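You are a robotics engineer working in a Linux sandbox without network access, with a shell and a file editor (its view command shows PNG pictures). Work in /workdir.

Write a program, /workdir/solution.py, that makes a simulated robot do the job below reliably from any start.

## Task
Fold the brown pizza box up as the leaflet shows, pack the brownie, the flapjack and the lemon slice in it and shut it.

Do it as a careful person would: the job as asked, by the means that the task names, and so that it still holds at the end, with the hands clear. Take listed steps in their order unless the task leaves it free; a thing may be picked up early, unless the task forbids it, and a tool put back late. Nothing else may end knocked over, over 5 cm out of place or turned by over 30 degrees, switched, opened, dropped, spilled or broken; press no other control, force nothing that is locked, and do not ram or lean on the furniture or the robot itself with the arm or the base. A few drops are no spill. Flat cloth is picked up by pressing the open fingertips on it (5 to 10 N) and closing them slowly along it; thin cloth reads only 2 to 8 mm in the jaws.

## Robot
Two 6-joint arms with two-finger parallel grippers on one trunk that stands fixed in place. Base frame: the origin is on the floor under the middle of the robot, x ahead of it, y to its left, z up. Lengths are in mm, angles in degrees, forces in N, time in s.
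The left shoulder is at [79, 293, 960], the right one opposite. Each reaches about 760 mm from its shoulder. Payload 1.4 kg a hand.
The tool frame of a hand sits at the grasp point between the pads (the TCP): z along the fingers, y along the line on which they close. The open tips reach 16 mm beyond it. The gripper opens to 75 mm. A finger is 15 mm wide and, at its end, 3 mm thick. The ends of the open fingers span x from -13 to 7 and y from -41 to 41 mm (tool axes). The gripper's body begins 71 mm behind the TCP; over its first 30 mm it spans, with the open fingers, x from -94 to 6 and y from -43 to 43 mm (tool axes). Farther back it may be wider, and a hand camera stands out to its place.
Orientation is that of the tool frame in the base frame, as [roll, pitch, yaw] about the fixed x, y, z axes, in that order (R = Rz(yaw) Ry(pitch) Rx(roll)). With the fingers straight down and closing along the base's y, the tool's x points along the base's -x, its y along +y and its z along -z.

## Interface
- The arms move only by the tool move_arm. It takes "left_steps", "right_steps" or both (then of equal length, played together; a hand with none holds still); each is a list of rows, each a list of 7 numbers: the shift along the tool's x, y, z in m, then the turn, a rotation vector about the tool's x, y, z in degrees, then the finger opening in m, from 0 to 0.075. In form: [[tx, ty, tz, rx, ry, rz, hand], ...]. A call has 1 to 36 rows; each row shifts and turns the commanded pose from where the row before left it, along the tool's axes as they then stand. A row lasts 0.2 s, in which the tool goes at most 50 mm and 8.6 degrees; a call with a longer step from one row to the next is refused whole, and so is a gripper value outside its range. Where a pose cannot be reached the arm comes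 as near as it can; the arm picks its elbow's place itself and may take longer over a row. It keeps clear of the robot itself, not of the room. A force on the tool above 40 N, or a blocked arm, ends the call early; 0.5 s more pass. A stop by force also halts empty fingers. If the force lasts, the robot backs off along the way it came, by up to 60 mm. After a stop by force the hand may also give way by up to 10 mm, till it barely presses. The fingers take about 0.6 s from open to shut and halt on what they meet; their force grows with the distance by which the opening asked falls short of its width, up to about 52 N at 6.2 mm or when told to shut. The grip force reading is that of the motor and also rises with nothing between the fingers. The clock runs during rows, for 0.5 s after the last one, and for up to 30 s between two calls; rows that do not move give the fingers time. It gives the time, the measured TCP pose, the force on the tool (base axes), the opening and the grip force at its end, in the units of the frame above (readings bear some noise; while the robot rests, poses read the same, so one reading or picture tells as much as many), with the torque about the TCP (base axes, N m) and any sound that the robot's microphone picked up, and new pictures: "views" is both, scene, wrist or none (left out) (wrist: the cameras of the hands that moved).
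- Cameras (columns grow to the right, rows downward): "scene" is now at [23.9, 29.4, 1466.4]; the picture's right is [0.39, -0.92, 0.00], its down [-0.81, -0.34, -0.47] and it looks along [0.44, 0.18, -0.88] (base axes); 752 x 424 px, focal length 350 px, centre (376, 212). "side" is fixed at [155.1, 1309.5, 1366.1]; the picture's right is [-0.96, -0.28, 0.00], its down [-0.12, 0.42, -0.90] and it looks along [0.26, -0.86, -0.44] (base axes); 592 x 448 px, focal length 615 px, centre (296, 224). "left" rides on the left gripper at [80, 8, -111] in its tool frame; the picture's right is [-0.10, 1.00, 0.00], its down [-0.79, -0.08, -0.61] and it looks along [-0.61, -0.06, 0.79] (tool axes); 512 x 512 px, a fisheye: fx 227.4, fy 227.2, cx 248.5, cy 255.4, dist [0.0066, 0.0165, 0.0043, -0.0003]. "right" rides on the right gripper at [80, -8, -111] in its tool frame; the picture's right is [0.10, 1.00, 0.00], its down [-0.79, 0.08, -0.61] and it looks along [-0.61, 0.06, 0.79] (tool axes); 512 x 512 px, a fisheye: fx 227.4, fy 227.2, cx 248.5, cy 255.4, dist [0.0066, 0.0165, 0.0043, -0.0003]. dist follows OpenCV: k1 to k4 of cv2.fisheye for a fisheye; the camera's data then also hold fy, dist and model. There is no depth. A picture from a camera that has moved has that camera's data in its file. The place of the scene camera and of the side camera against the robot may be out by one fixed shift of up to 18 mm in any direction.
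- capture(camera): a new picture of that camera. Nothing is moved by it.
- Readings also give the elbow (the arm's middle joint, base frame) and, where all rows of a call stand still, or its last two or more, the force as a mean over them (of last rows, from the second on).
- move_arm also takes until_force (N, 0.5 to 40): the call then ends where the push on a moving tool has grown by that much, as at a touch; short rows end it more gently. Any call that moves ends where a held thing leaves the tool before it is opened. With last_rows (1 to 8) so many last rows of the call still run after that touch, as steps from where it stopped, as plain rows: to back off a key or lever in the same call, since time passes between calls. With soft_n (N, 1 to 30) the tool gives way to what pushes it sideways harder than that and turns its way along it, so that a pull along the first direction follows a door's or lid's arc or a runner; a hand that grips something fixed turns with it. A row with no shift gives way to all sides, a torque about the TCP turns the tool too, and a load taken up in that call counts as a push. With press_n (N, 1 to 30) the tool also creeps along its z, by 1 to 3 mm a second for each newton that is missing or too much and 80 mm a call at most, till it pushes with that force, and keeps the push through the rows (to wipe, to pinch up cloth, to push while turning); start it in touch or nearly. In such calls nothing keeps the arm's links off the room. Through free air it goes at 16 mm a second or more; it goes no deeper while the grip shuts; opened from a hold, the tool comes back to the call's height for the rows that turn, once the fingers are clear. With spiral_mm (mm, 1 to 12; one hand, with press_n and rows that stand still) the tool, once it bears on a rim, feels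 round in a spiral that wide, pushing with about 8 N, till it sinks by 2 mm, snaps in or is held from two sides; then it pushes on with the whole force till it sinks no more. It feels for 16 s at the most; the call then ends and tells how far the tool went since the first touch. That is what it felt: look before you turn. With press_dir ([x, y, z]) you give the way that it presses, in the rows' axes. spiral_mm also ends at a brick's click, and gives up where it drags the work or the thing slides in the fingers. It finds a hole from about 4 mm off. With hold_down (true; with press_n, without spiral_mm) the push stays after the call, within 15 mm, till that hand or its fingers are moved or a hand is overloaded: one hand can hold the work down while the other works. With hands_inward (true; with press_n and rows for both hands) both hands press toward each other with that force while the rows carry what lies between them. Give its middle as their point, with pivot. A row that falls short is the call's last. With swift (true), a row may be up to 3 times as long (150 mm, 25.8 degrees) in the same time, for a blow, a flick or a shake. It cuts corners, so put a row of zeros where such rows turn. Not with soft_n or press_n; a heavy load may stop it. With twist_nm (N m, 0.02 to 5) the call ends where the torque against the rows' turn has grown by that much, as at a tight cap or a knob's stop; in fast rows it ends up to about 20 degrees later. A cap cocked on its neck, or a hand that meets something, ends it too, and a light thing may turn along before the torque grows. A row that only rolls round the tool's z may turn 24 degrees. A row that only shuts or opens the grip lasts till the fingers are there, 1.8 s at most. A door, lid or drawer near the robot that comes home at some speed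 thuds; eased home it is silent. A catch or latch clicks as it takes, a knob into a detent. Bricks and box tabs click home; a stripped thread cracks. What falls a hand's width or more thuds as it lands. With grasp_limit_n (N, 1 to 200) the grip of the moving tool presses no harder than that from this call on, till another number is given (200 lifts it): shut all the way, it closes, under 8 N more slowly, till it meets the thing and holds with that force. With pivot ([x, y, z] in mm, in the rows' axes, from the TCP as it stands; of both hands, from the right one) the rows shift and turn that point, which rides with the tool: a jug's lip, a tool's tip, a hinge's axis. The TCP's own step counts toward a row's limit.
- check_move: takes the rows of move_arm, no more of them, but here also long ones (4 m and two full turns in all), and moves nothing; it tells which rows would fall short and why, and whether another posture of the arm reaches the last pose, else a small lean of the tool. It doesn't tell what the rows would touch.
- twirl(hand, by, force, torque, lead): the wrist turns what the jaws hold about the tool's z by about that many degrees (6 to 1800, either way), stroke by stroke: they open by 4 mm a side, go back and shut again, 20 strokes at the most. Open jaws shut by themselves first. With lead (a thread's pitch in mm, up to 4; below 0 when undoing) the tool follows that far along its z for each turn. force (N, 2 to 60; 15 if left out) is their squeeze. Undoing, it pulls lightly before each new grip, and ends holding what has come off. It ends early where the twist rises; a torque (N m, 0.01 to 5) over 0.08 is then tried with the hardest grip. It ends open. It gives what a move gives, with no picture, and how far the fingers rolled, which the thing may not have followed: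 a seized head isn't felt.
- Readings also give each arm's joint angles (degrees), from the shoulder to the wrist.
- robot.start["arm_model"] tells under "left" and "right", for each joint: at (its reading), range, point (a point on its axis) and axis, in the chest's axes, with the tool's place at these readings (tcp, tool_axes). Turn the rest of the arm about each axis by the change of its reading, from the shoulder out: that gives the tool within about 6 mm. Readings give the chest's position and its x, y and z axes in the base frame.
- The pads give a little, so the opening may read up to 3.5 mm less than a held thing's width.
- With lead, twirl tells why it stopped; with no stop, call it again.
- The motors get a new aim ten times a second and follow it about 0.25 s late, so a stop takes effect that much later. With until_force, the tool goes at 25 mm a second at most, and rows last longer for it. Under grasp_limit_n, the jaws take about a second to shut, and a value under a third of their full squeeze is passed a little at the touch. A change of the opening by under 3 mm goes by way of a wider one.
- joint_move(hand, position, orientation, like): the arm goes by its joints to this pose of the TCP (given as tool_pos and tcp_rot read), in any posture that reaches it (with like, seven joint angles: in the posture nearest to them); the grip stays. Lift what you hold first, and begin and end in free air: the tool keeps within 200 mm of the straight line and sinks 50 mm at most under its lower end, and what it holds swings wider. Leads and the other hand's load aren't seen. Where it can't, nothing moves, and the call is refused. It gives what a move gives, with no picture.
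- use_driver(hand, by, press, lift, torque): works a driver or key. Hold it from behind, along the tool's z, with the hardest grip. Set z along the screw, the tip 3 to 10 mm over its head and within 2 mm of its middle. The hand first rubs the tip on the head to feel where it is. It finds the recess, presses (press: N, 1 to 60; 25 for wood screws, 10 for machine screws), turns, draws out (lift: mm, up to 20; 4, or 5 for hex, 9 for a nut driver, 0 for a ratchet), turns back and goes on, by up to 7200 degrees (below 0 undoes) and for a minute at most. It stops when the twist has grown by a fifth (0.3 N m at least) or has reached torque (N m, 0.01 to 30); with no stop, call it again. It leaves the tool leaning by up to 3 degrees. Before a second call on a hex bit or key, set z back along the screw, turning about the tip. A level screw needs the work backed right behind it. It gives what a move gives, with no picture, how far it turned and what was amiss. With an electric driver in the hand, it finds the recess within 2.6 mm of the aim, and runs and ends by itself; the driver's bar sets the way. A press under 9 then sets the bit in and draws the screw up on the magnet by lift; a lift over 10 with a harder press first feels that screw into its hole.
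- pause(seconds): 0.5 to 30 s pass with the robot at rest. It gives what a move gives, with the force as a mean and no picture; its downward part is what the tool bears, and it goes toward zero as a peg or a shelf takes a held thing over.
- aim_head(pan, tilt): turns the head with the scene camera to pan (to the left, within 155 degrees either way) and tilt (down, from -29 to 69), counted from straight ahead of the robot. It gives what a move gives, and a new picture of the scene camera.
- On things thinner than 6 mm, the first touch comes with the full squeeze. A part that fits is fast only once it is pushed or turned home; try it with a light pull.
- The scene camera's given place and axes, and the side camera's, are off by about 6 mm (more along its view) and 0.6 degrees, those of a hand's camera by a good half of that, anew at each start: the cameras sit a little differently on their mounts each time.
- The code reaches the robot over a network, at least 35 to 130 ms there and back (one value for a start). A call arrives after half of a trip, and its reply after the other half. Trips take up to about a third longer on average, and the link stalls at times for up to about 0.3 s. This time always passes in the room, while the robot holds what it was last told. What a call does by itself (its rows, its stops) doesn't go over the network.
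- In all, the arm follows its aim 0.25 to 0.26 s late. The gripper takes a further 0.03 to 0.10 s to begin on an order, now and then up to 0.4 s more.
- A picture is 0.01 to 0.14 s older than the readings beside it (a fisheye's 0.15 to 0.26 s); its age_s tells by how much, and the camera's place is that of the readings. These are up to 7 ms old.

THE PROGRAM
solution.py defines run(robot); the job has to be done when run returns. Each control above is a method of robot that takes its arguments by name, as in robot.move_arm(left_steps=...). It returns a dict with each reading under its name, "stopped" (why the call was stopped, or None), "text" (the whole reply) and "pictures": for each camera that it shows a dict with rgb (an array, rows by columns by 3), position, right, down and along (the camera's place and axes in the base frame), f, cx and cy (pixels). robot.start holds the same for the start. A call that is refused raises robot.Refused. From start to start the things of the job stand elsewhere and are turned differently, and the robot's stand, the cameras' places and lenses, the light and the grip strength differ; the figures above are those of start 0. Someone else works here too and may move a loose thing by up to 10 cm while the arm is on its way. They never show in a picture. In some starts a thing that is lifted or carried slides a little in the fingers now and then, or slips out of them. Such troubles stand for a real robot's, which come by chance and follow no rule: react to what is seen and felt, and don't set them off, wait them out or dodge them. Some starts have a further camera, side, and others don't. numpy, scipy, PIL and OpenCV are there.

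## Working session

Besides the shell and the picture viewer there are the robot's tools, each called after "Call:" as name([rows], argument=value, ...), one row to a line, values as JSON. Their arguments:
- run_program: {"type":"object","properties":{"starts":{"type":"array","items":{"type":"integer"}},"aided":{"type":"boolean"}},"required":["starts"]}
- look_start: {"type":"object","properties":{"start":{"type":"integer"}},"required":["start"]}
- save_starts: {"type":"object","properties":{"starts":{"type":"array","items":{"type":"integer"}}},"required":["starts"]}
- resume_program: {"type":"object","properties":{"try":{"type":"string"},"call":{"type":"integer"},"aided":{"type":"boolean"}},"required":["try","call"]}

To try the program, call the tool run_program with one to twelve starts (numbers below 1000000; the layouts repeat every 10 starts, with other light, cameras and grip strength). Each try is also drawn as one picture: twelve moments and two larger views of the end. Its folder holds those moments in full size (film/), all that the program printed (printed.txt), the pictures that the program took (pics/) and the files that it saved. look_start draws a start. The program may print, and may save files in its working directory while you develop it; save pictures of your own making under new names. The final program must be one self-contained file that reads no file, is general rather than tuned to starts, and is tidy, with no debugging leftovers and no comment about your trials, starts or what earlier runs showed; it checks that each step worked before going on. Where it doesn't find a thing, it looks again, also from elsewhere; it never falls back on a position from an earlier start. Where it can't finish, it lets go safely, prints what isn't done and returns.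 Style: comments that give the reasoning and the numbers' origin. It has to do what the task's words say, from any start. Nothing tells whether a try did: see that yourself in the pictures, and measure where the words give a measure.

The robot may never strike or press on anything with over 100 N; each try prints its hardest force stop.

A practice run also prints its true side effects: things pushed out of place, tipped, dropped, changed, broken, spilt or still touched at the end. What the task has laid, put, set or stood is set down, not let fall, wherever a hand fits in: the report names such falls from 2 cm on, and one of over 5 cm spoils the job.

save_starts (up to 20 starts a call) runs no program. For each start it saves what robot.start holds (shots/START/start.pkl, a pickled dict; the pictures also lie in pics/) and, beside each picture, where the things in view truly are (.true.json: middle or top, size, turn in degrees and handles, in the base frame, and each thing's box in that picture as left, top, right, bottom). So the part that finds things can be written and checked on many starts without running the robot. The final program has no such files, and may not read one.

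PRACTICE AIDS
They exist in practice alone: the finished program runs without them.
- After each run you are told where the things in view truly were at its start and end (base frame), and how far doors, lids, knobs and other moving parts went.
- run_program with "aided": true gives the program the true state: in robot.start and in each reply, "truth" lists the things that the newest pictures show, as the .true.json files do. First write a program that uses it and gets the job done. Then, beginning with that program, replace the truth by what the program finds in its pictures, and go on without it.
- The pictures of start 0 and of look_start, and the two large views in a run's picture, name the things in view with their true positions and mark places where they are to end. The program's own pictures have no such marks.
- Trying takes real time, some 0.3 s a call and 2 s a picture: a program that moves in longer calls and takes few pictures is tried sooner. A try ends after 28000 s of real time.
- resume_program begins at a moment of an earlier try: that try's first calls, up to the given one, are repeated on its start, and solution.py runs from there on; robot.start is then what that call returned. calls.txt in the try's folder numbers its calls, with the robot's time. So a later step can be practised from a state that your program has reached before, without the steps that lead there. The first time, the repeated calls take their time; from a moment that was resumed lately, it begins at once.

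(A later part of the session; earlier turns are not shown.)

```bash
cd /workdir; cat dev/h_cake.py
```

```text
# ---------------------------------------------------------------- the cakes

GRASP = 8          # the fingers' ends above a cake's underside: the arm may be 4 mm off
LEAN = 10          # more, and the fingers' sloping backs would meet the far wall inside the box
OFF = 12           # for the same reason a cake is held so far from its middle, toward the camera
PACK_PLACE = (420, 15, 22)      # in the right hand's reach, with its front toward the cakes
HANDY = (430, -200)             # where the right hand takes a cake most easily
# Where each cake is laid, from the box's middle toward the lid, and where it is then pushed to, so that there is
# room for the fingers beside the next. The box fills from the back, so no cake is carried over another.
SLOTS = ((36, 68), (-4, 26), (-38, -38))


def cake_axes(yaw, lean=LEAN):
    """Jaws across a cake whose length lies along `yaw`; the camera is at the end that `yaw` points from."""
    return frame(-UP, -heading(yaw)) @ turn((0, -lean, 0))


def cake_grip(place, yaw, z):
    """The tip's pose for holding a cake, z mm above the table."""
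    return vec(*place[:2], TABLE + z) - OFF * heading(yaw), cake_axes(yaw)


def patch(place, length=CAKE[0], width=CAKE[1]):
    """A rectangle on the table."""
    return place[:2] + np.array(whole([(length / 2, -width / 2), (length / 2, width / 2)])) @ turn(UP * place[2])[:2, :2].T


def apart(a, b):
    """The gap between two convex patches of the table, each given by its points; below 0 if they overlap."""
    pairs = (ConvexHull(a).equations, b), (ConvexHull(b).equations, a)
    return max((points @ edges[:, :2].T + edges[:, 2]).min(0).max() for edges, points in pairs)


def footprint(box):
    """The corners of all the box's panels, seen from above."""
    return np.concatenate(box.corners())[:, :2]


class Packer(Lidder):
    """Handles the cakes, all with the right hand."""
    held = None        # the cake that the right hand took last
    taken = None       # while it has that one, the pose in which it can be set down again
    packed = ()        # the cakes that have been given a slot
    laid = ()          # those that have been set down in the box
    fallen = ()        # those that have slipped out of the fingers

    def grasp_yaw(self, x, y, yaw):
        """Of the two ways round to take a cake, the one that leaves more room, and that room: to the joints'
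        limits, or from the hand's camera (110 mm behind the tip) to the robot's own stand."""
        def room(a):
            return min(x - (110 + OFF) * cosd(a) - 200, *(self.arms['right'].solve(*cake_grip((x, y), a, z))[1] for z in (5, 86)))
        best = max(yaw, yaw + 180, key=room)
        return best, room(best)

    def graspable(self, name, place=None, room=12, spare=0):
        """Whether the hand gets to a cake, and its open fingers down both sides of it. They span 76 mm at the
        height of a cake's top, and 100 mm at that of the box's walls."""
        place = self.cakes[name].place if place is None else place
        yaw, joints = self.grasp_yaw(*place)
        if self.in_box(place):      # the jaws open 8 mm less there, and the fingers' sloping backs need 88 mm
            span, hand = 68, patch(vec(*(place + 30 * heading(yaw))[:2], yaw), 116, 90)
            clear = abs(self.box.local(np.c_[hand, np.full(4, TABLE)])[:, :2]).max() < BASE_W + 3
        else:
            span, clear = 76, self.box.angles['front'] < 80 or apart(patch(place, 44, 100), footprint(self.box)) > spare
        others = [patch(cake.place) for n, cake in self.cakes.items() if n != name]
        return clear and joints > room and all(apart(patch(place, 44, span), other) > spare for other in others)

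    def cake_in(self, view, cake, within):
        """The cake as a picture shows it, if it lies within so many mm of where it is thought to be."""
        # A wall in the shade has the brownie's colour.
        walls = [self.box] if cake.floor == TABLE and self.box.angles['front'] > 80 else []
        seen, score = search(cake, view, vec(*within), np.arange(-90, 90, 10), walls)
        LOG('   cake', cake.name, '%.2f' % score)   #D
        # A cake in full view scores about 0.8, a brown drawing on the leaflet half that. In the box, a wall may hide half.
        if score < (0.5 if cake.floor == TABLE else 0.25):
            return None
        seen = refine(seen, [view], {'place': (10, 10, 10)}, (4, 2, 1.5))
        seen.underside = shows_underside(seen, view)
        if seen.underside: LOG('   underside', cake.name)   #D
        return seen

    def find_cakes(self, *names):
        """Looks for cakes on the whole table: with the scene camera, then with the right hand's."""
        low, high = vec(self.edge, self.end), vec(820, 330)
        self.park('right')
        for spot in (None, (400, -200), (550, -150), (420, 0)):
            if spot:
                self.move(right=self.look_way('right', vec(*spot, TABLE + 200)), rest=2)
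            view = self.hand_view('right') if spot else self.scene_view()
            found = {name: self.cake_in(view, Cake(name, *(low + high) / 2, 0), (high - low) / 2) for name in names}
            self.cakes.update({name: cake for name, cake in found.items() if cake})
            for c in found.values(): c and versus(self, 'found', c)   #D
            names = [name for name in names if not found[name]]
            if not names:
                return
        raise Failed('the %s is nowhere to be seen' % names[0])

    def hover(self, name, way_for):
        """Brings the right hand over a cake, and follows it if the hand's camera shows it elsewhere."""
        for _ in range(3):
            cake = self.cakes[name]
            self.move(right=way_for(cake.place), rest=2)
            seen = self.cake_in(self.hand_view('right'), cake, (130, 130))
            if not seen:
                raise Failed('the %s is not where it was' % name)
            self.cakes[name] = seen
            versus(self, 'hover', seen)   #D
            if seen.distance(cake.place) < 20:
                break
        return self.cakes[name].place

    def draw(self, name, goal):
        """Presses on the top of a cake that the fingers do not get round, and draws it to where they do. It takes 6
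        N, as the joints' friction can swallow half of that."""
        inside = self.in_box(self.cakes[name].place)

        def pose(p, first):
            """The hand keeps the lean that it begins with. Of one over 46 degrees it gives up what it can
            on the way, since its camera would hang as low as the box's walls."""
            if inside:
                return cake_axes(self.box.place[2])
            lean = min(self.least_lean('right', [first], 90), max(46, self.least_lean('right', [p, p + 26 * UP], 90)))
            return hand_axes('right', p, lean, 0, 90)

        def nearer(place):
            """At the end of the arm's reach, 700 mm from its first axis, a cake is pressed toward its nearer end."""
            p, along = vec(*place[:2], 0), heading(place[2])
            return -30 * (along @ outward('right', p)) * along * (np.linalg.norm(p - (60, -300, 0)) > 700)

        def over(place):
            p = vec(*place[:2], TABLE + 80) + nearer(place)
            return Way(p, pose(p, p), 0, free=True)
        place, z = self.hover(name, over), self.cakes[name].floor + CAKE[2]
        points = np.linspace((*place[:2], z), (*goal[:2], z), 9) + nearer(place)
        if inside:      # the fingers' sloping backs keep clear of the far wall
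            points -= max(self.in_box(place)[0] - 10, 0) * self.box.R[:, 0]
        axes = [pose(p, points[0] + 40 * UP) for p in points]
        points = [p + lowest(R) * UP for p, R in zip(points, axes)]
        self.move(right=Way(points[0] + 26 * UP, axes[0], speed=20))      # above a cake that stands on its side
        self.settle('right', within=2)
        self.move(right=[Way(points[0], axes[0], speed=4), Way(points[0], axes[0], push=-6 * UP)])
        where(self, 'right', 'pressed')   #D
        self.move(right=[Way(p, R, push=6 * (0.4 * unit(p - o) - UP), speed=15) for p, o, R in zip(points[1:], points, axes[1:])])
        where(self, 'right', 'drawn')   #D
        self.move(right=[Way(points[-1], axes[-1]), Way(points[-1] + 70 * UP, axes[-1])])

    def grip(self, name):
        """Shuts the fingers across a cake's width. It is soft, so the grip is only 12 N."""
        arm = self.arms['right']
        self.play({'right': [(arm.told, 0.0)]}, rest=6, grasp_limit_n=12)
        fingers(self, 'right', 'cake')   #D
        self.held, self.taken = name, arm.aim
        if abs(arm.opening - CAKE[2]) < 4:
            self.lay_flat()
            raise Failed('the %s stood on its side' % name)
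        if not 35 < arm.opening < 44:
            raise Failed('the fingers did not get the %s across its width' % name)

    def lift(self, name):
        """Takes a cake from above and lifts it."""
        def over(place, z=86, **more):
            p, R = cake_grip(place, self.grasp_yaw(*place)[0], z + was.floor - TABLE)
            return Way(p, R, 56 if self.in_box(place) else 64, **more)
        was = self.cakes[name]
        place = self.hover(name, lambda place: over(place, free=True))
        if was.distance(place) > 25 and not self.graspable(name):
            raise Failed('the %s has been moved to where the fingers do not get round it' % name)
        self.move(right=[over(place, 60), over(place, 36)])
        self.settle('right', within=2)
        # A last look from just above it, as someone may have moved it while the hand came down.
        seen = self.cake_in(self.hand_view('right'), self.cakes[name], (110, 110))
        if seen: versus(self, 'low', seen)   #D
        if seen and seen.distance(place) > 15:
            raise Failed('the %s has been moved' % name)
        self.move(right=[over(place, GRASP + 6, speed=12), over(place, GRASP, speed=3)])
        if self.miss('right')[2] > 8:
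            raise Failed('a finger has landed on the %s' % name)
        self.settle('right', within=1.5)
        where(self, 'right', 'round')   #D
        self.grip(name)
        p, R = self.taken
        self.move(right=[Way(p + 12 * UP, R, speed=6), Way(p + 80 * UP, R, speed=22)], rest=2, carrying=True)

    def lay_flat(self):
        """Tips over the cake between the fingers by a push near its top, toward the middle of the box if it
        lies in there, or else away from the box. The jaws open wide enough for it to go down between them."""
        (p, R), self.taken = self.taken, None
        across = R[:, 1] * np.sign(R[:, 1] @ (p - self.box.at(0, 0, 0))) * (-1 if self.in_box(p) else 1)
        self.release('right', Way(p, R, 64), grasp_limit_n=200)
        self.move(right=[Way(p + 22 * UP, R, speed=8), Way(p + 22 * UP + 45 * across, R, speed=4)])

    def bring_over(self, p, R):
        """Carries a cake at a height where it clears the box's walls (58 mm) by 2 cm."""
        induce_drop(self, p, R)   #D
        self.move(right=Way((*p[:2], TABLE + 88), R, speed=30, free=True), rest=2, carrying=True)
        self.settle('right', within=2)

    def set_down(self, p, R):
        """Lowers the held cake till it bears on what is under it, and only then opens the fingers."""
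        self.move(right=[Way(p + 7 * UP, R, speed=12), Way(p, R, speed=3), Way(p, R, push=-1.2 * UP)], carrying=True)
        fingers(self, 'right', 'laid')   #D
        if self.miss('right')[2] > 11:      # half a cake's height
            raise Failed('something lies under the cake')
        self.let_go()

    def let_go(self):
        """Opens the fingers just enough to come free, since a wall or another cake may be near."""
        arm = self.arms['right']
        self.play({'right': [(arm.told, max(50.0, arm.opening + 5))]}, rest=3, grasp_limit_n=200)
        self.taken = None
        self.move(right=Way(arm.aim[0] + 30 * UP, arm.aim[1], speed=12))

    def put_down(self):
        """A cake that is still in the fingers goes back to where it was taken from."""
        arm = self.arms['right']
        if self.taken and 35 < arm.opening < 44:
            p, R = arm.pose()
            self.move(right=Way((*p[:2], TABLE + 88), R, speed=15))
            self.bring_over(*self.taken)
            self.set_down(*self.taken)
        elif self.taken:
            self.fallen += (self.held,)
            self.let_go()
        super().put_down()

    def free_spot(self, name, keep_out, drawn):
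        """A place for a cake where the fingers get round it, as near the table's corner as can be, so
        that there is room for the next. One that is drawn keeps its turn, needs a free way, and gets
        12 mm to spare, as it lags the fingers."""
        cake = self.cakes[name]
        others = [c.place for n, c in self.cakes.items() if n != name]
        spots = [vec(x, y, yaw) for x in np.arange(self.edge + 35, 560, 10) for y in np.arange(-290, -140, 10)
                 for yaw in ([cake.place[2]] if drawn else (90, 0))]
        for spot in sorted(spots, key=lambda s: cake.distance(s) if drawn else s[0] + 0.5 * abs(s[1] + 230) - s[2] / 3):
            ground = patch(spot)
            way = np.r_[ground, patch(cake.place)]
            if ((ground.min(0) > (self.edge + 10, self.end + 6)).all() and apart(ground, keep_out) > (0 if drawn else 15)
                    and all(apart(patch(spot, 104, 68), patch(other, 104, 68)) > 0 for other in others)
                    and not (drawn and any(apart(way, other) < min(4, apart(way[4:], other) - 2) for other in map(patch, others)))
                    and self.graspable(name, spot, *((22, 12) if drawn else (15, 0)))):
                return spot

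    def shift(self, name, spot):
        """Sets a cake down elsewhere on the table."""
        self.lift(name)
        p, R = cake_grip(spot, self.grasp_yaw(*spot)[0], GRASP)
        self.bring_over(p, R)
        self.set_down(p, R)
        self.draw_back('right')

    def clear_cakes(self):
        """Moves any cake aside that lies where the box will be slid and folded."""
        places = np.linspace(self.sides_place(), np.add(EARS_PLACE, (0, -15, 0)), 4)
        keep_out = np.concatenate([footprint(Box(*place)) for place in places])
        self.park(*HANDS)
        for _ in range(9):
            self.find_cakes(*CAKES)
            names = [n for n, cake in self.cakes.items() if apart(patch(cake.place), keep_out) < 6]
            names.sort(key=lambda n: self.cakes[n].place[0])
            plans = [(n, not self.graspable(n), self.free_spot(n, keep_out, not self.graspable(n))) for n in names]
            plans = [plan for plan in plans if plan[2] is not None]
            LOG('clear', names, plans)   #D
            if not plans:
                return
            name, far, spot = plans[0]
            if self.attempt('moving the %s aside' % name, lambda: (self.draw if far else self.shift)(name, spot)):
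                self.withdraw()

    def in_box(self, place):
        """A cake's place in the box's frame, or None if it lies outside."""
        x, y, _ = self.box.local(vec(*place[:2], TABLE))
        return (x, y) if self.box.angles['front'] > 80 and max(abs(x), abs(y)) < BASE_W else None

    def lay(self, name, y):
        """Puts the held cake across the box. A last look tells whether it has slid along the fingers, or the box has moved."""
        for _ in range(3):
            box = self.box
            self.bring_over(box.at(-22, y, 0), cake_axes(box.place[2]))
            view, (p, R) = self.hand_view('right'), self.arms['right'].pose()
            self.box = self.seen_in(view)
            if self.box.distance(box.place) < 15:
                break
        # The cake's end is where its colour stops, on a line from the fingers toward the camera.
        along = np.arange(10, 100)
        own = sample(view.coloured(name), view.pixels(p - GRASP * UP + along[:, None] * unit(R[:, 0] * (1, 1, 0))))
        slid = along[np.cumsum(2 * own - 1).argmax()] - CAKE[0] / 2
        LOG('   slid', slid)   #D
        if abs(slid + OFF) > 22:
            raise Failed('the %s has slid in the fingers' % name)
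        # Beyond x = -12 the fingers' sloping backs would meet the far wall.
        p, R = self.box.at(min(slid - 4, -12), y, FACE + GRASP), cake_axes(self.box.place[2])
        self.move(right=Way(p + 62 * UP, R, speed=10), carrying=True)
        self.settle('right', within=3)
        self.set_down(p, R)
        self.cakes[name] = Cake(name, *(p - slid * self.box.R[:, 0])[:2], self.box.place[2], TABLE + CARD)
        self.laid += (name,)

    def shove(self, name, slot):
        """The open fingers need room beside a cake, so the last of its way toward the back wall is a push."""
        (x, y), R = self.in_box(self.cakes[name].place), cake_axes(self.box.place[2])

        def way(y, z, **more):
            return Way(self.box.at(min(x, -12), y, FACE + z), R, **more)
        if self.arms['right'].aim[0][2] > TABLE + 60:
            self.move(right=way(y - 34, 80, gap=0, free=True))
        # The shut fingers come down 14 mm from the cake's side, and touch it 24 mm from its middle.
        self.move(right=[way(y - 34, 38, gap=0), way(y - 34, 9, speed=12), way(slot - 24, 9, speed=5),
                         way(slot - 42, 9), way(slot - 42, 38)])

    def look_for(self, name):
        """Looks into the box for a cake and for those before it; then round the table, if it is not there."""
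        before, view = self.box, self.look(hand='right')
        for n in self.packed:
            seen = self.cake_in(view, Cake(n, *self.box.place, TABLE + CARD), (76, 76))
            if seen:
                self.cakes[n] = seen
                versus(self, 'inside', seen)   #D
            elif n != name:      # hidden behind a wall; it goes where the box goes
                x, y, yaw = self.cakes[n].place
                p = self.box.at(*before.local(vec(x, y, TABLE)))
                self.cakes[n].place = vec(*p[:2], yaw + self.box.place[2] - before.place[2])
        if not (seen and self.in_box(seen.place)):
            self.find_cakes(name, *(n for n in CAKES if n not in self.packed))

    def in_the_way(self, name):
        """Whether the lid's wings or its flap, which come down 85 mm from the middle, would land on a cake."""
        corners = self.box.local(np.c_[patch(self.cakes[name].place), np.full(4, TABLE)])
        return abs(corners[:, 0]).max() > 82 or corners[:, 1].min() < -84

    def bring_box(self, *place):
        """Slides the open box to a place."""
        def step():
            self.take_wall()
            self.carry(*place)
            self.leave_wall()
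            self.park(*HANDS)
        self.insist('sliding the open box', lambda: self.box.distance(place) < 30, step, lambda: self.look(hand='right'))

    def overturned(self, name):
        """The brownie's two faces differ little, so only a cake that has fallen is taken to be upside down."""
        return name in self.fallen and self.cakes[name].underside

    def turn_over(self, name):
        """Gives a cake two quarter turns about the line of the jaws. Between them it stands on its end while the
        open hand leans back. At these leans the gripper's body and the camera keep 2 cm above the table."""
        def way(z, lean, **more):
            R = cake_axes(place[2] % 180, lean)
            return Way(vec(*place[:2], TABLE + z) + 3 * R[:, 2], R, **more)      # 3 mm past the cake's middle
        was, flat, standing = self.cakes[name], CAKE[2] / 2, CAKE[0] / 2
        place = self.hover(name, lambda at: Way(*cake_grip(at, at[2] % 180, 86), 72, free=True))
        if was.distance(place) > 25:
            raise Failed('the %s has been moved' % name)
        self.move(right=way(40, 45, speed=12))
        for z, lean, then in ((flat, 45, standing), (standing, 57, flat)):
            self.move(right=way(z, lean, speed=6))
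            self.settle('right', within=1.5)
            where(self, 'right', 'round')   #D
            self.grip(name)
            show(self, 'gripped', 'scene', True); show(self, 'gripped', 'right', True)   #D
            down = way(then, lean - 90, speed=2)
            if then == flat:      # should the turn be cut short, the cake is not to be left on its end
                self.taken = down.p, down.R
            self.move(right=[way(standing + 14, lean, speed=6), way(standing + 14, lean - 90, speed=10)], carrying=True)
            self.settle('right', within=2)
            self.move(right=[way(then + 6, lean - 90, speed=8), down, way(then, lean - 90, push=-2 * UP)], rest=2, carrying=True)
            where(self, 'right', 'stood')   #D
            show(self, 'stood', 'scene', True); LOG(self.robot.truth.get(name))   #D
            self.taken = None
            self.release('right', way(then, lean - 90, gap=72), grasp_limit_n=200)
            show(self, 'released', 'scene', True); LOG(self.robot.truth.get(name))   #D
        self.move(right=[way(40, lean - 90, speed=12), way(86, LEAN)])

    def turning_spot(self):
        """Near the table's corner, and at 75 degrees to the arm: there the wrist has room to lean both ways."""
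        x, y = max(self.edge + 40, 375), max(self.end + 62, -240)
        return vec(x, y, 75 + np.degrees(np.arctan2(y + 300, x - 60)))

    def set_right(self, name):
        """Turns a cake the right way up. The leaning hand needs 15 cm beside it, so the box makes way. If it does
        not work, the cake is packed as it lies."""
        def step():
            x, y, yaw = self.cakes[name].place - self.turning_spot()
            if np.hypot(x, y) < 20 and abs(sind(yaw)) < sind(6):
                self.turn_over(name)
            elif self.graspable(name):
                self.shift(name, self.turning_spot())
            else:
                self.draw(name, HANDY)

        def goes():
            self.insist('turning it', lambda: not self.overturned(name), step, lambda: self.find_cakes(name), 5)
        self.bring_box(*EARS_PLACE)
        if not self.attempt('the %s lies upside down' % name, goes):
            self.fallen = ()
        self.bring_box(*PACK_PLACE)

    def pack_one(self, name, y, slot):
        """Lays a cake in the box at y and pushes it to its slot. Each round does what the last look shows to be
        missing. One that has turned over in a fall is left on the table, or put back where it came from."""
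        draws, homes = [], []

        def inside():
            return self.in_box(self.cakes[name].place)

        def placed():
            """One that has slipped into the box is taken up and laid properly, unless the fingers get no room for that."""
            return inside() and (name in self.laid or len(draws) > 2 and not self.graspable(name))

        def short():
            return slot > y and inside()[1] < slot - 12

        def step():
            if not placed() and self.graspable(name):
                if self.overturned(name):
                    return self.shift(name, homes[0])
                homes.append(self.cakes[name].place)
                self.lift(name)
                self.lay(name, y)
            elif not inside():
                spot = self.free_spot(name, footprint(self.box), True)
                return self.draw(name, HANDY if spot is None else spot)
            elif not placed() or self.in_the_way(name):
                draws.append(name)
                return self.draw(name, self.box.at(-10, min(y, 0), 0))
            if short():
                self.shove(name, slot)
            self.move(right=Way(self.arms['right'].aim[0] + 50 * UP, self.arms['right'].aim[1]))

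        def done():
            return placed() and not short() and not self.in_the_way(name) if inside() else self.overturned(name)
        self.insist('packing the ' + name, done, step, lambda: self.look_for(name), 9)

    def pack(self):
        """Brings the open box near the cakes, and packs them one by one."""
        def rank(name):
            """The nearest goes first, which makes room for drawing the far ones in, and for turning one over."""
            return self.overturned(name), not self.graspable(name), np.hypot(*(self.cakes[name].place[:2] - HANDY))
        self.bring_box(*PACK_PLACE)
        self.find_cakes(*(n for n in CAKES if n not in self.packed))
        mark(self, 'M')   #D
        for _ in range(8):      # three cakes, and a few second goes
            name = min((n for n in CAKES if n not in self.packed), key=rank)
            induce_turn(self, name)   #D
            if self.overturned(name):
                self.set_right(name)
            self.packed += (name,)
            self.pack_one(name, *SLOTS[len(self.packed) - 1])
            if not self.in_box(self.cakes[name].place):
                self.packed = self.packed[:-1]
            if len(self.packed) == len(CAKES):
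                mark(self, 'M1')   #D
                return
        raise Failed('the %s keeps falling' % name)
```

```bash
cd /workdir; cat dev/a_core.py
```

```text
"""Folds the flat pizza box as its leaflet shows, packs the three cakes in it and shuts it.

The order is the leaflet's: sides up, ears in, front wall up and rolled over till its tabs click, back wall and
lid up, the lid's wings and flap in; then the cakes go in and the lid is shut. Three things shape the program.

The arms are soft and read some degrees wrong. So each hand first looks at the flat blank, whose shape is known,
from several postures, which gives that arm's faults (Eyes.survey). A force is made by ordering the joints past
a pose by as much as they give under it (Arm.order).

The card springs back. A crease is elastic for about 11 degrees, then yields at about 245 N mm, and comes back
by about 55 degrees when it is let go. A flap that is to stand square is therefore bent to about 150 degrees and
held there for 8 to 10 s. The force on a flap is that moment over the fingers' distance from the crease.

Things may slip or be moved. After each step a model of the box with all its creases is fitted to a new picture,
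and the step is done again until the picture shows that it has worked (Eyes.insist).

Lengths are in mm, angles in degrees, forces in N. The box is light, so it is slid to where each fold can be
reached. Those places (x, y, yaw), and the hands' leans there, follow from the arms' geometry: they leave the
joints room to their limits, and the hands room to each other.
"""
import copy
import re

import cv2
import numpy as np
from scipy.ndimage import gaussian_filter, map_coordinates
from scipy.optimize import least_squares
from scipy.spatial import ConvexHull
from scipy.spatial.transform import Rotation

HANDS = ('left', 'right')
SIDE = {'left': 1.0, 'right': -1.0}
UP = np.array([0.0, 0.0, 1.0])
TABLE = 740.0      # the height of the table's top


class Failed(Exception):
    """A step did not work. The hands draw back, and a look decides what is done next."""


# ---------------------------------------------------------------- geometry

def vec(*a):
    return np.array(a, float)


def unit(v):
    v = np.asarray(v, float)
    return v / np.linalg.norm(v)


def turn(v):
    """Rotation matrix of a rotation vector in degrees."""
    return cv2.Rodrigues(np.radians(np.asarray(v, float)))[0]


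def turn_of(R):
    """Rotation vector, in degrees, of a rotation matrix."""
    return np.degrees(Rotation.from_matrix(R).as_rotvec())


def cosd(a):
    return np.cos(np.radians(a))


def sind(a):
    return np.sin(np.radians(a))


def frame(z, x):
    """Tool axes with the fingers along z and the camera as near to x as can be."""
    z = unit(z)
    x = unit(np.asarray(x, float) - z * np.dot(x, z))
    return np.c_[x, np.cross(z, x), z]


# The arm's links, from arm_model with all joints turned back to zero.
RANGE = np.array([[-148, 173], [-88, 118], [2, 175], [-88, 88], [2, 178], [-118, 118]], float)
UPPER, FORE, KINK = 264.0, np.hypot(60, 245), np.degrees(np.arctan2(60, 245))


def links(hand, q):
    """Points on the six joint axes, the axes, and the TCP's pose, for a faultless arm."""
    s = SIDE[hand]
    steps = [(60, 300 * s, 960), (20, 0, 0), (0, 0, 264), (-60, 0, 245), (0, 0, 74), (0, 0, 0)]
    axes = [(0, 0, -s), (0, 1, 0), (0, 1, 0), (0, 1, 0), (-s, 0, 0), (0, 1, 0)]
    p, R, P, A = np.zeros(3), np.eye(3), [], []
    for step, axis, angle in zip(steps, axes, q):
        p = p + R @ step
        P.append(p)
        A.append(R @ axis)
        R = R @ turn(np.multiply(axis, angle))
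    return (np.array(P), np.array(A), p + R @ (44, -166.3 * s, 0),
            R @ np.array([[1, 0, 0], [0, 0, -s], [0, s, 0]]))


def joints_for(hand, p, R):
    """Elbow-up joint angles for a TCP pose, and the room left to the nearest limit in degrees.
    The last 12 mm of the reach are not used: with a straight elbow, friction reads as 40 N."""
    s, x, z = SIDE[hand], R[:, 0], R[:, 2]
    w = p - 166.3 * z - 44 * x - (60, 300 * s, 960)
    swing = np.arctan2(w[1], w[0])
    out = vec(np.cos(swing), np.sin(swing), 0)
    pitch = np.arctan2(z @ out, z[2]) % (2 * np.pi)
    r, h = w @ out - 20 - 74 * np.sin(pitch), w[2] - 74 * np.cos(pitch)
    bend = np.arccos(np.clip((r * r + h * h - UPPER ** 2 - FORE ** 2) / (2 * UPPER * FORE), -1, 1))
    lean = np.arctan2(r, h) - np.arctan2(FORE * np.sin(bend), UPPER + FORE * np.cos(bend))
    x0 = np.cos(pitch) * out - np.sin(pitch) * UP
    q = np.degrees([-s * swing, lean, bend, pitch - lean - bend,
                    np.arccos(np.clip(s * (z[0] * out[1] - z[1] * out[0]), -1, 1)),
                    -s * np.arctan2(np.cross(x0, x) @ z, x0 @ x)]) + vec(0, 0, KINK, -KINK, 0, 0)
    return q, min((q - RANGE[:, 0]).min(), (RANGE[:, 1] - q).min(), (UPPER + FORE - np.hypot(r, h) - 12) / 1.5)


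# ---------------------------------------------------------------- the arms

TIP = vec(0, 0, 16)                                # middle of the fingers' ends, from the TCP
PLAY = vec(0.17, 0.0, 0.0, 0.13, 0.22, 0.26)       # half the gears' backlash, as the hand cameras measure it
STIFF = np.radians(vec(80, 80, 80, 10, 10, 10))    # N m a degree, from the joints' lag under a known force
BASE_MIDDLE = vec(400, 0, 800)                     # a base's tilt is counted about the middle of the work


class Arm:
    """One arm: how it differs from a faultless one, its friction, and what it was last told.

    All poses outside this class are true poses of the fingers' ends ("the tip")."""

    def __init__(self, hand, reading):
        self.hand = hand
        self.fault = np.zeros(18)      # joint zeros (6), shift and turn of the base (6) and of the camera (6)
        self.fingers = np.zeros(3)     # where the camera sees the tip, against where it should be
        self.drag = np.array([[0.4, 1.2, 1.1, 0.8, 0.7, 0.6]] * 2)   # lag by friction, down and up; see learn_drag
        self.way = np.zeros(6)         # the way that each joint last went
        self.gap = 75.0
        self.read(reading)
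        self.told = self.q.copy()      # the last joint order
        self.aim = self.pose()         # the pose that it was meant to bring about,
        self.aim_q = self.q.copy()     # that pose's joint angles,
        self.push = np.zeros(6)        # and the force and torque that the tip was to exert there

    def read(self, reading):
        """The pose reads finer than the joint angles, so the joints are taken from it."""
        R = Rotation.from_euler('xyz', reading[self.hand + '_tcp_rot'], degrees=True).as_matrix()
        self.q = joints_for(self.hand, vec(*reading[self.hand + '_tool_pos']), R)[0]
        self.force = vec(*reading.get(self.hand + '_mean force', reading[self.hand + '_contact_force']))
        self.opening = reading[self.hand + '_finger_gap']

    def mount(self, q, way, fault):
        """True pose of the tool frame that the camera's data refer to."""
        _, _, p, R = links(self.hand, q + fault[:6] - PLAY * way)
        B = turn(fault[9:12])
        p, R = B @ (p - BASE_MIDDLE) + BASE_MIDDLE + fault[6:9], B @ R
        return p + R @ fault[12:15], R @ turn(fault[15:18])

    def pose(self, q=None):
        """True pose of the tip, now or at the given joint readings."""
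        p, R = self.mount(self.q if q is None else q, self.way, self.fault)
        return p + R @ (TIP + self.fingers), R

    def solve(self, p, R):
        """Joint readings (backlash aside) that bring the tip to a pose, and the room left."""
        f = self.fault
        Rf = R @ turn(f[15:18]).T
        pf = p - R @ (TIP + self.fingers) - Rf @ f[12:15]
        B = turn(f[9:12])
        q, room = joints_for(self.hand, B.T @ (pf - f[6:9] - BASE_MIDDLE) + BASE_MIDDLE, B.T @ Rf)
        q = q - f[:6]
        return q, min(room, (q - RANGE[:, 0]).min(), (RANGE[:, 1] - q).min())

    def order(self, p, R, push):
        """The joint order that brings the tip to a pose: past it by each joint's friction,
        and by the give of the soft joints under the force that the tip is to exert."""
        q, room = self.solve(p, R)
        if room < 0:
            raise Failed('the %s hand cannot reach %s' % (self.hand, np.round(p)))
        step = q - self.aim_q
        self.way = np.clip(self.way + step / 0.12, -1, 1)
        self.aim, self.aim_q, self.push = (p, R), q, push
        P, A, tcp, axes = links(self.hand, q)
        give = (np.cross(A, (tcp + axes @ TIP - P) / 1000) @ push[:3] + A @ push[3:]) / STIFF
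        q = q + self.way * (PLAY + np.where(self.way > 0, self.drag[1], self.drag[0]))
        # An arm counts as blocked once it stays about 110 mm behind its order.
        for share in np.arange(1, 0, -0.03):
            if np.linalg.norm(links(self.hand, q + share * give)[2] - tcp) < 100:
                break
        return q + share * give

    def force_for(self, shift):
        """The change of push that would move the tip so far, were it free."""
        P, A, tcp, axes = links(self.hand, self.q)
        J = np.cross(A, tcp + axes @ TIP - P)
        return np.linalg.solve(J.T @ (J * np.radians(1 / STIFF)[:, None]) / 1000, shift)

    def rows_to(self, q, gap):
        """Takes a new joint order. Returns the tool's shift and turn from the last one, and the opening."""
        _, _, p0, R0 = links(self.hand, self.told)
        _, _, p1, R1 = links(self.hand, q)
        spin = turn_of(R0.T @ R1)
        self.told, self.gap = q, gap
        return R0.T @ (p1 - p0), spin, gap


def cut_rows(shift, spin, gap, n):
    """A shift and a turn as n equal rows. Each row counts in the axes that the one before has left."""
    return [[*(turn(spin * i / n).T @ shift / n / 1000), *(spin / n), gap / 1000] for i in range(n)]


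class Way:
    """A pose on a hand's way, with the fingers' opening if that is to change. speed is in mm a row; push is the force
    that the tip is to exert, and twist the torque (N m). The tip goes there in a straight line or, if `free`, by
    turning each joint evenly."""

    def __init__(self, p, R, gap=None, speed=35.0, push=(0, 0, 0), twist=(0, 0, 0), free=False):
        self.p, self.R, self.gap, self.speed, self.free = vec(*p), R, gap, speed, free
        self.push = np.r_[push, twist]


class Body:
    """Moves the hands along ways given in true coordinates."""

    def __init__(self, robot):
        self.robot = robot
        self.last = robot.start
        self.arms = {h: Arm(h, robot.start) for h in HANDS}
        self.heard = ''      # all that the microphone has picked up
        self.mishaps = Failed, robot.Refused, ValueError      # the last is what a fit makes of a useless picture

    def call(self, name, **args):
        """Calls one of the robot's controls, and takes in its readings and sounds."""
        reply = getattr(self.robot, name)(**args)
        if 'left_tool_pos' in reply:
            self.last = reply
            for arm in self.arms.values():
                arm.read(reply)
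        self.heard += ' '.join(line for line in reply['text'].split('\n') if 'sound' in line or 'hear' in line)
        return reply

    def orders(self, hand, ways):
        """Cuts ways into joint orders, one a row, each with its opening."""
        arm, out = self.arms[hand], []
        gap = arm.gap
        for w in ways:
            (p0, R0), push0, gap0 = arm.aim, arm.push, gap
            gap = gap if w.gap is None else w.gap
            spin = turn_of(R0.T @ w.R)
            # Besides its way, a row may bring up to 7 degrees, 3 N and 25 mm of opening, which the soft arm follows.
            n = int(np.ceil(max(np.linalg.norm(w.p - p0) / w.speed, np.linalg.norm(spin) / min(7.0, 2.5 + w.speed / 4),
                                np.linalg.norm((w.push - push0) * (1, 1, 1, 5, 5, 5)) / 3.0, abs(gap - gap0) / 25.0, 1)))
            q0, q1 = arm.aim_q, arm.solve(w.p, w.R)[0]
            for t in np.arange(1, n + 1) / n:
                p, R = p0 + (w.p - p0) * t, R0 @ turn(spin * t)
                if w.free and t < 1:
                    p, R = arm.pose(q0 + (q1 - q0) * t + PLAY * arm.way)
                out.append((arm.order(p, R, push0 + (w.push - push0) * t), gap0 + (gap - gap0) * t))
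        return out

    def play(self, orders, rest=1, carrying=False, **options):
        """Sends joint orders as rows, both hands in step, and `rest` more rows that stand still. A stop is a failure;
        so is a thing that leaves the fingers, if it is being carried."""
        count, done = max(len(o) for o in orders.values()) + rest, 0
        while done < count:
            rows, owner = {h: [] for h in orders}, []
            while done < count and len(owner) < 30:
                legs = {h: self.arms[h].rows_to(*o[min(done, len(o) - 1)]) for h, o in orders.items()}
                # A row may be 50 mm and 8.6 degrees long, and a call has 36 rows at most.
                n = max(int(max(np.linalg.norm(s) / 49.0, np.linalg.norm(r) / 8.4)) + 1 for s, r, _ in legs.values())
                for h in orders:
                    rows[h] += cut_rows(*legs[h], n)
                owner += [done] * n
                done += 1
            reply = self.call('move_arm', **{h + '_steps': r for h, r in rows.items()}, **options)
            why = reply['stopped'] or ''.join(line for line in reply['text'].split('\n') if 'out of reach' in line)
            if not why:
                continue
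            if reply['stopped']:      # a stop lets both arms go slack
                orders = {h: orders.get(h, [(arm.told, arm.gap)]) for h, arm in self.arms.items()}
            for h in orders:
                self.arms[h].told = self.arms[h].q.copy()
            if 'held thing' in why and not carrying:
                # Card that touches both fingers counts as held; its coming free is no mishap.
                row = re.search(r'row (\d+)', why)
                done = min(owner[min(int(row[1]), len(owner)) - 1] if row else done, count - 1)
                continue
            for h in orders:
                arm = self.arms[h]
                arm.aim, arm.aim_q, arm.push = arm.pose(), arm.q.copy(), np.zeros(6)
            raise Failed('a move was cut short: ' + why)

    def move(self, rest=1, left=None, right=None, **options):
        """Moves one hand or both along a way, or a list of ways."""
        ways = {h: w if isinstance(w, list) else [w] for h, w in zip(HANDS, (left, right)) if w}
        self.play({h: self.orders(h, w) for h, w in ways.items()}, rest, **options)

    def release(self, hand, way, **options):
        """Opens the fingers and waits till they read so: a hand that rose sooner would take the work along."""
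        for _ in range(3):
            self.move(**{hand: way}, rest=3, **options)
            if self.arms[hand].opening > way.gap - 8:
                return
        raise Failed('the %s fingers do not open' % hand)

    def miss(self, hand):
        """How far the tip lies from where it should be."""
        arm = self.arms[hand]
        return arm.pose()[0] - arm.aim[0]

    def settle(self, *hands, within=1.0):
        """In free air: nudges each joint that has stuck short of its aim, or slid past it."""
        for _ in range(3):
            orders = {}
            for h in hands:
                arm = self.arms[h]
                if np.linalg.norm(self.miss(h)) < within:
                    continue
                left = arm.aim_q + PLAY * arm.way - arm.q
                q = arm.told.copy()
                for j in np.nonzero(abs(left) > 0.06)[0]:
                    s = np.sign(left[j])
                    if (arm.told[j] - arm.q[j]) * s > 0.6 * arm.drag[int(s > 0), j]:
                        q[j] += left[j]
                    else:
                        q[j] = arm.aim_q[j] + s * (PLAY[j] + 0.9 * arm.drag[int(s > 0), j])
                    arm.way[j] = s
                orders[h] = [(q, arm.gap)]
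            if not orders:
                return
            before = {h: self.arms[h].q.copy() for h in orders}
            LOG('      settle', *[self.miss(h) for h in orders])   #D
            self.play(orders, rest=2)      # the soft arm swings for about 0.4 s after a step
            for h in orders:
                self.learn_drag(h, before[h], 0.08)

    def learn_drag(self, hand, before, least):
        """A joint that has just crept toward its order lags it by exactly its friction."""
        arm = self.arms[hand]
        for j in range(6):
            s = np.sign(arm.q[j] - before[j])
            lag = (arm.told[j] - arm.q[j]) * s
            if abs(arm.q[j] - before[j]) > least and s == arm.way[j] and 0 < lag < 2.5:
                arm.drag[int(s > 0), j] += 0.35 * (lag - arm.drag[int(s > 0), j])
```

```bash
cd /workdir; cat dev/d_job0.py dev/i_run.py; grep -n "distanceTransform" -B12 -A3 dev/c_see.py
```

```text
# ---------------------------------------------------------------- looking about

def heading(deg):
    """The level direction so many degrees to the left of straight ahead."""
    return vec(cosd(deg), sind(deg), 0)


def outward(hand, p):
    """The level direction from a hand's shoulder to p."""
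    return unit((np.asarray(p) - (60, 300 * SIDE[hand], 0)) * (1, 1, 0))


def hand_axes(hand, p, out=0.0, aside=0.0, roll=0.0):
    """Fingers down at p, leaning away from the shoulder by `out`, to the left by `aside`, and rolled."""
    e = outward(hand, p)
    z = np.tan(np.radians(out)) * e + np.tan(np.radians(aside)) * np.cross(UP, e) - UP
    return frame(z, -e) @ turn(UP * roll)


# Postures for the survey, spread over those of the work: the tip's place from the blank's middle
# (ahead, toward the hand's own side, up), then the hand's lean, lean aside and roll.
POSTURES = ((-60, 60, 150, 5, 0, 0), (-20, -10, 100, 30, -20, 50), (-40, 100, 110, 10, 20, -50),
            (0, 0, 200, 5, 0, 0), (20, 40, 90, 35, 20, 0), (-80, 20, 90, -5, -15, -20), (-50, -30, 120, 25, 10, 60))


class Eyes(Body):
    """Adds the cameras, and what they have shown."""

    def __init__(self, robot):
        super().__init__(robot)
        self.box, self.cakes = None, {}
        self.pin = None                # the hand that holds the box down, its pose and its force
        self.scene = None              # the scene camera's pose, once it has been checked against the hands'
        self.edge = self.end = None    # the x of the table's near edge and the y of its right end
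        self.sightings, self.places, self.tips = [], [], {h: [] for h in HANDS}

    def hand_view(self, hand):
        """A picture from a hand's camera, placed by what is known of the arm's faults."""
        arm = self.arms[hand]
        view = View(self.call('capture', camera=hand)['pictures'][hand])
        _, _, p, R = links(hand, arm.q)
        view.mount = R.T @ (view.p - p), R.T @ view.R
        p, R = arm.mount(arm.q, arm.way, arm.fault)
        view.p, view.R, view.tool = p + R @ view.mount[0], R @ view.mount[1], (p, R)
        keep(self, view, hand)   #D
        return view

    def scene_view(self):
        """A picture from the head's camera, placed as the survey has found it."""
        view = View(self.call('capture', camera='scene')['pictures']['scene'])
        view.p, view.R = self.scene or (view.p, view.R)
        keep(self, view, 'scene')   #D
        return view

    def park_way(self, hand):
        """Beside the shoulder, out of the other arm's way and out of the scene camera's view of the work."""
        p = vec(270, 430 * SIDE[hand], 960)
        return Way(p, hand_axes(hand, p, 5), speed=45, free=True)

    def park(self, *hands):
        self.move(**{h: self.park_way(h) for h in hands})

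    def look_way(self, hand, p, out=5.0, aside=0.0, roll=0.0):
        """Open fingers over p, so that the camera sees what lies there; nearer and more aslant if need be."""
        for lean in np.arange(out, 60, 2):
            R = hand_axes(hand, p, lean, aside, roll)
            if self.arms[hand].solve(p, R)[1] > 14:
                break
            p = p - 8 * outward(hand, p)
        return Way(p, R, 75, speed=45, free=True)

    def find_blank(self):
        """The flat blank in the scene camera's picture. The head turns only if it is not there."""
        for turned in (None, (25, 55), (-10, 55), (8, 45)):
            if turned:
                self.call('aim_head', pan=turned[0], tilt=turned[1])
                self.scene = None
            view = self.scene_view()
            # The search covers all of the table that the arms reach: x from 260 to 700, y from -170 to 470.
            blank, score = search(Box(480, 150, 0), view, vec(220, 320), np.arange(-60, 61, 5))
            if score > 0.35:
                return refine(blank, [view], {'place': (20, 20, 10)}, (4, 2, 1.5)), view
        raise Failed('the flat box is nowhere to be seen')

    def sight(self, hand, way):
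        """Looks at the blank from one posture and notes where that puts the camera and the fingers."""
        arm = self.arms[hand]
        self.move(**{hand: way}, rest=2)
        view = self.hand_view(hand)
        tip = tip_offset(view, *view.tool, arm.opening)
        if tip is not None:
            self.tips[hand].append(tip)
        fits = []
        # The blank's straight edges lie so close together that a fit may settle on the wrong ones: two starts are tried.
        for blank in (self.box, search(self.box, view, vec(75, 75), np.arange(-12, 13, 3))[0]):
            seen = copy.copy(view)
            info = fit_camera(seen, blank, 20, 6, (22, 14, 8, 5, 3))
            hits, count = agreement(blank, [seen])
            if info is not None and hits > 0.62 * count:
                fits.append((hits / count, info, (blank.local(seen.p), blank.R.T @ seen.R)))
        LOG(hand, 'tip', tip, 'fit', [round(f[0], 2) for f in fits])   #D
        if fits:
            _, info, pose = max(fits, key=lambda fit: fit[0])
            # A picture's own scatter (half a pixel), and what the arm's model cannot follow.
            spread = np.linalg.inv(info) * 0.25 + np.diag(vec(0.4, 0.4, 0.4, 0.1, 0.1, 0.1) ** 2)
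            self.sightings.append((hand, arm.q.copy(), arm.way.copy(), view.mount, len(self.places) - 1,
                                   pose, np.linalg.inv(np.linalg.cholesky(spread))))

    def survey(self, postures):
        """Each hand looks at the flat blank, whose shape is known, from several postures. That gives the
        arms' faults, and then the scene camera's. It counts only if the blank lay still meanwhile."""
        self.park(*HANDS)
        self.box = self.find_blank()[0]
        for _ in range(3):
            self.places.append(self.box.place)
            old = len(self.sightings)
            for hand, s in SIDE.items():
                for x, y, z, out, aside, roll in postures:
                    self.sight(hand, self.look_way(hand, self.box.at(0, 0, z) + (x, s * y, 0), out, s * aside, s * roll))
                p, R = self.arms[hand].aim
                self.move(**{hand: [Way(p + 40 * UP, R), self.park_way(hand)]})
            self.box, view = self.find_blank()
            if self.box.distance(self.places[-1]) > 9:      # 4 pixels of the scene camera
                del self.sightings[old:]
            elif all(sum(s[0] == h for s in self.sightings) > 1 and self.tips[h] for h in HANDS):
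                break
        else:
            raise Failed('the hand cameras do not find the flat box')
        self.places = calibrate(self.arms, self.places, self.sightings)
        for hand, arm in self.arms.items():
            # The pads' rounded ends reach 2 mm beyond the corner that the camera sees.
            arm.fingers = np.median(self.tips[hand], 0) + 2 * UP
            arm.aim = arm.pose(arm.aim_q + PLAY * arm.way)
        self.box.place = self.places[-1]
        if fit_camera(view, self.box, 15, 0.8, (12, 6, 3, 2)) is not None:
            self.scene = view.p, view.R
        self.edge, self.end = table_edges(view)
        gauge(self)   #D

    def get_ready(self):
        """From this pose of the head the scene camera sees the whole of the table that is in reach."""
        self.park(*HANDS)
        self.call('aim_head', pan=8, tilt=58)
        self.scene = None
        self.survey(POSTURES[:3])

    def fit_box(self, views, unsure=()):
        """The box as the pictures show it, or None. `unsure` are creases that may stand at any angle."""
        best, most, angles = None, 0, self.box.angles
        # Till the roll holds them, standing sides may have been pushed outward, though not flat.
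        least = {n: 51 for n in ('side+', 'side-') if angles[n] > 40 and angles['front'] < 80}
        unsure = {**least, **dict.fromkeys(unsure, 0)}
        rock = {'rock': 3.0} if angles['rock'] else {}
        # Someone may have moved it by 10 cm, so it is looked for that far round.
        found = search(self.box, views[0], vec(130, 130), np.arange(-24, 25, 4))[0]
        sure = [k for k in range(len(PANELS)) if not any(k in family(name) for name in unsure)]
        for box in [found] if self.box.distance(found.place) < 8 else [self.box, found]:
            box = refine(box, views, {'place': (10, 10, 5), **rock}, (8, 4), sure)
            for name in unsure:
                box = scan(box, views, name, unsure[name])
            # The roll holds the sides; till then they may give, as the back and the lid do after it. Folded ears stay.
            loose = ('back', 'lid') if box.angles['front'] > 80 else [
                n for n in CREASES if abs(box.angles[n]) > 5 and not ('ear' in n and box.angles[n] > 75)]
            spread = {'place': (5, 5, 3), **rock, **dict.fromkeys(loose, 3.0), **dict.fromkeys(unsure, 5.0)}
            box = refine(box, views, spread, (4, 2, 1.5))
            hits, count = agreement(box, views)
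            LOG('   fit', round(hits), count)   #D
            if hits > max(most, 0.4 * count, 40):
                best, most, box.sure = box, hits, hits / count
        return best

    def look(self, *unsure, hand='left', y=25.0, also=()):
        """Looks down on the box, from elsewhere if that does not show it, and takes over what is seen."""
        for shift in ((0, 0, 0), (-50, 50 * SIDE[hand], 20), (-50, -50, 20)):
            self.move(**{hand: self.look_way(hand, self.box.at(0, y * SIDE[hand], 195) + shift)}, rest=2)
            view = self.hand_view(hand)
            box = self.fit_box([view, *also], unsure)
            if box:
                self.box = box
                versus(self, 'look')   #D
                self.park(hand)
                return view
        raise Failed('the box is not where it was')

    def seen_in(self, view):
        """The box, with its creases as they are known, where a picture shows it; the old one if that fits better."""
        seen = refine(search(self.box, view, vec(130, 130), np.arange(-24, 25, 6))[0], [view], {'place': (10, 10, 5)}, (8, 4, 2))
        near = refine(self.box, [view], {'place': (6, 6, 3)}, (8, 4, 2))
        LOG('   confirm', seen.place - self.box.place, near.place - self.box.place, [round(agreement(b, [view])[0]) for b in (seen, near, self.box)])   #D
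        return max((self.box, near, seen), key=lambda box: agreement(box, [view])[0] / (1.25 if box is seen else 1))

    def confirm(self, hand):
        """A last look from just above: someone may have moved the box while the hand was on its way.
        The two hands' cameras may disagree by 8 mm or so, which is no cause for alarm."""
        seen = self.seen_in(self.hand_view(hand))
        if self.box.distance(seen.place) > 15:
            self.box = seen
            raise Failed('the box has been moved')
        return seen

    def put_down(self):
        """Sets down what the hands hold up, before they let go of it."""

    def draw_back(self, hand):
        """Lets go and rises clear of the box, toward the hand's own shoulder."""
        arm = self.arms[hand]
        p, R = arm.pose()
        if np.linalg.norm(p - self.park_way(hand).p) < 20:
            return
        if arm.opening > arm.gap + 1:
            self.release(hand, Way(p, R, min(arm.opening + 30, 75)), grasp_limit_n=200)
        rise = [Way(p + z * UP - 0.2 * z * outward(hand, p), R, speed=20) for z in range(20, 121, 20)]
        self.move(**{hand: [w for w in rise if w.p[2] < TABLE + 220 and arm.solve(w.p, R)[1] > 5] + [self.park_way(hand)]})

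    def withdraw(self):
        """Takes both hands safely off the work. Where one is in the other's way, that one goes on the second round."""
        hands = HANDS[::-1] if self.pin and self.pin[0] == HANDS[0] else HANDS      # one that holds the box down goes last
        self.pin = None
        for step, *hand in [(self.put_down,)] + [(self.draw_back, hand) for hand in hands * 2]:
            try:
                step(*hand)
            except self.mishaps as why:
                print('drawing back:', why)
                LOG('!! drawing back', why)   #D

    def attempt(self, what, step):
        """Whether a step runs to its end. If it does not, the hands are drawn back."""
        try:
            step()
            return True
        except self.mishaps as why:
            print('%s: %s' % (what, why))
            LOG('!!', what, why)   #D
            self.withdraw()
            return False

    def insist(self, what, done, step, check, tries=6):
        """Does a step, looks, and does it again until the look shows that it has worked."""
        for _ in range(tries):
            if done():
                return
            self.attempt(what, step)
            if not self.attempt('checking on ' + what, check):
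                check()
        if not done():
            raise Failed(what + ' did not work')


# ---------------------------------------------------------------- the job

# Each step with the number of goes that it gets; those with one go repeat their own parts till they have worked.
STEPS = (('find the box', Packer.get_ready, 3),
         ('make room for folding', Packer.clear_cakes, 3),
         ('slide the flat box into reach', Packer.place_blank, 3),
         ('fold the sides up', Packer.fold_sides, 1),
         ('fold the ears in', Packer.fold_ears, 1),
         ('roll the front wall over the ears', Packer.fold_front, 1),
         ('raise the back wall and the lid', Packer.raise_back, 1),
         ("fold in the lid's wings and flap", Packer.fold_lid_edges, 1),
         ('pack the cakes', Packer.pack, 1),
         ('shut the lid', Packer.shut, 1))


def run(robot):
    """Does the steps in their order. If one cannot be finished, the hands let go and what is left is printed."""
    job = Packer(robot)
    job = make(Packer, robot)   #D
    for k, (what, step, goes) in enumerate(STEPS):
        if k < getattr(job, 'stage', 0): continue   #D
        job.stage = k   #D
        if RESUME and k == 5 and job.curl() > 5: job.look_at_front()   #D
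        if k == STOP: return   #D
        if not any(job.attempt(what, lambda: step(job)) for _ in range(goes)):
            print('Not done:', '; '.join(what for what, _, _ in STEPS[k:]))
            return
        job.stage = k + 1; mark(job, 'K%d' % (k + 1))   #D
    print('The box is folded, packed and shut.')
204-    uv = view.pixels(P)
205-    return P, uv, view.shows(uv) & ((P - view.p) @ view.R[:, 2] > 0)
206-
207-
208-def shadow(thing, view, low, shape, grow=0.0):
209-    """The part of a patch of the table that a thing hides from a camera."""
210-    mask = np.zeros(shape, np.uint8)
211-    for P in thing.corners():
212-        d = P - view.p
213-        d[:, 2] = np.minimum(d[:, 2], -30)
214-        flat = view.p[:2] + d[:, :2] * ((TABLE - view.p[2]) / d[:, 2:])
215-        cv2.fillPoly(mask, [np.round((flat - low) / CELL * 16).astype(np.int32)], 1, shift=4)
216:    return cv2.distanceTransform(1 - mask, cv2.DIST_L2, 3) * CELL <= grow
217-
218-
219-def search(thing, view, within, turns, others=()):
--
232-        ground = sum(view.coloured(n) for n in ('card', *CAKES) if n != thing.name)
233-        solid *= 1 - cv2.morphologyEx(ground, cv2.MORPH_OPEN, np.ones((5, 5)))
234-    shown &= sample(view.robot * (1 - cv2.dilate(own, np.ones((9, 9)))), uv) < 0.5
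235-    for other in others:
236-        shown &= ~shadow(other, view, low - within, shown.shape, 6)
237-    solid, own = (2 * sample(solid, uv) - 1) * shown, np.where(shown, sample(own, uv), 0.3)
238-
239-    def mean(image, weight):
240-        return cv2.matchTemplate(np.float32(image), np.float32(weight / abs(weight).sum()), cv2.TM_CCORR)
241-    best = (-np.inf, None)
242-    for spin in turns:
243-        mask = shadow(thing.moved(thing.place + (0, 0, spin)), view, low, (int(2 * size / CELL),) * 2).astype(np.uint8)
244:        inside, outside = (cv2.distanceTransform(m, cv2.DIST_L2, 3) * CELL for m in (mask, 1 - mask))
245-        rim = np.where(mask, inside < 13, -1.0 * (outside < 13))
246-        score = mean(solid, rim) * np.minimum(1.4 * mean(own, 1.0 * (inside > 9)), 1)
247-        row, column = np.unravel_index(score.argmax(), score.shape)
```

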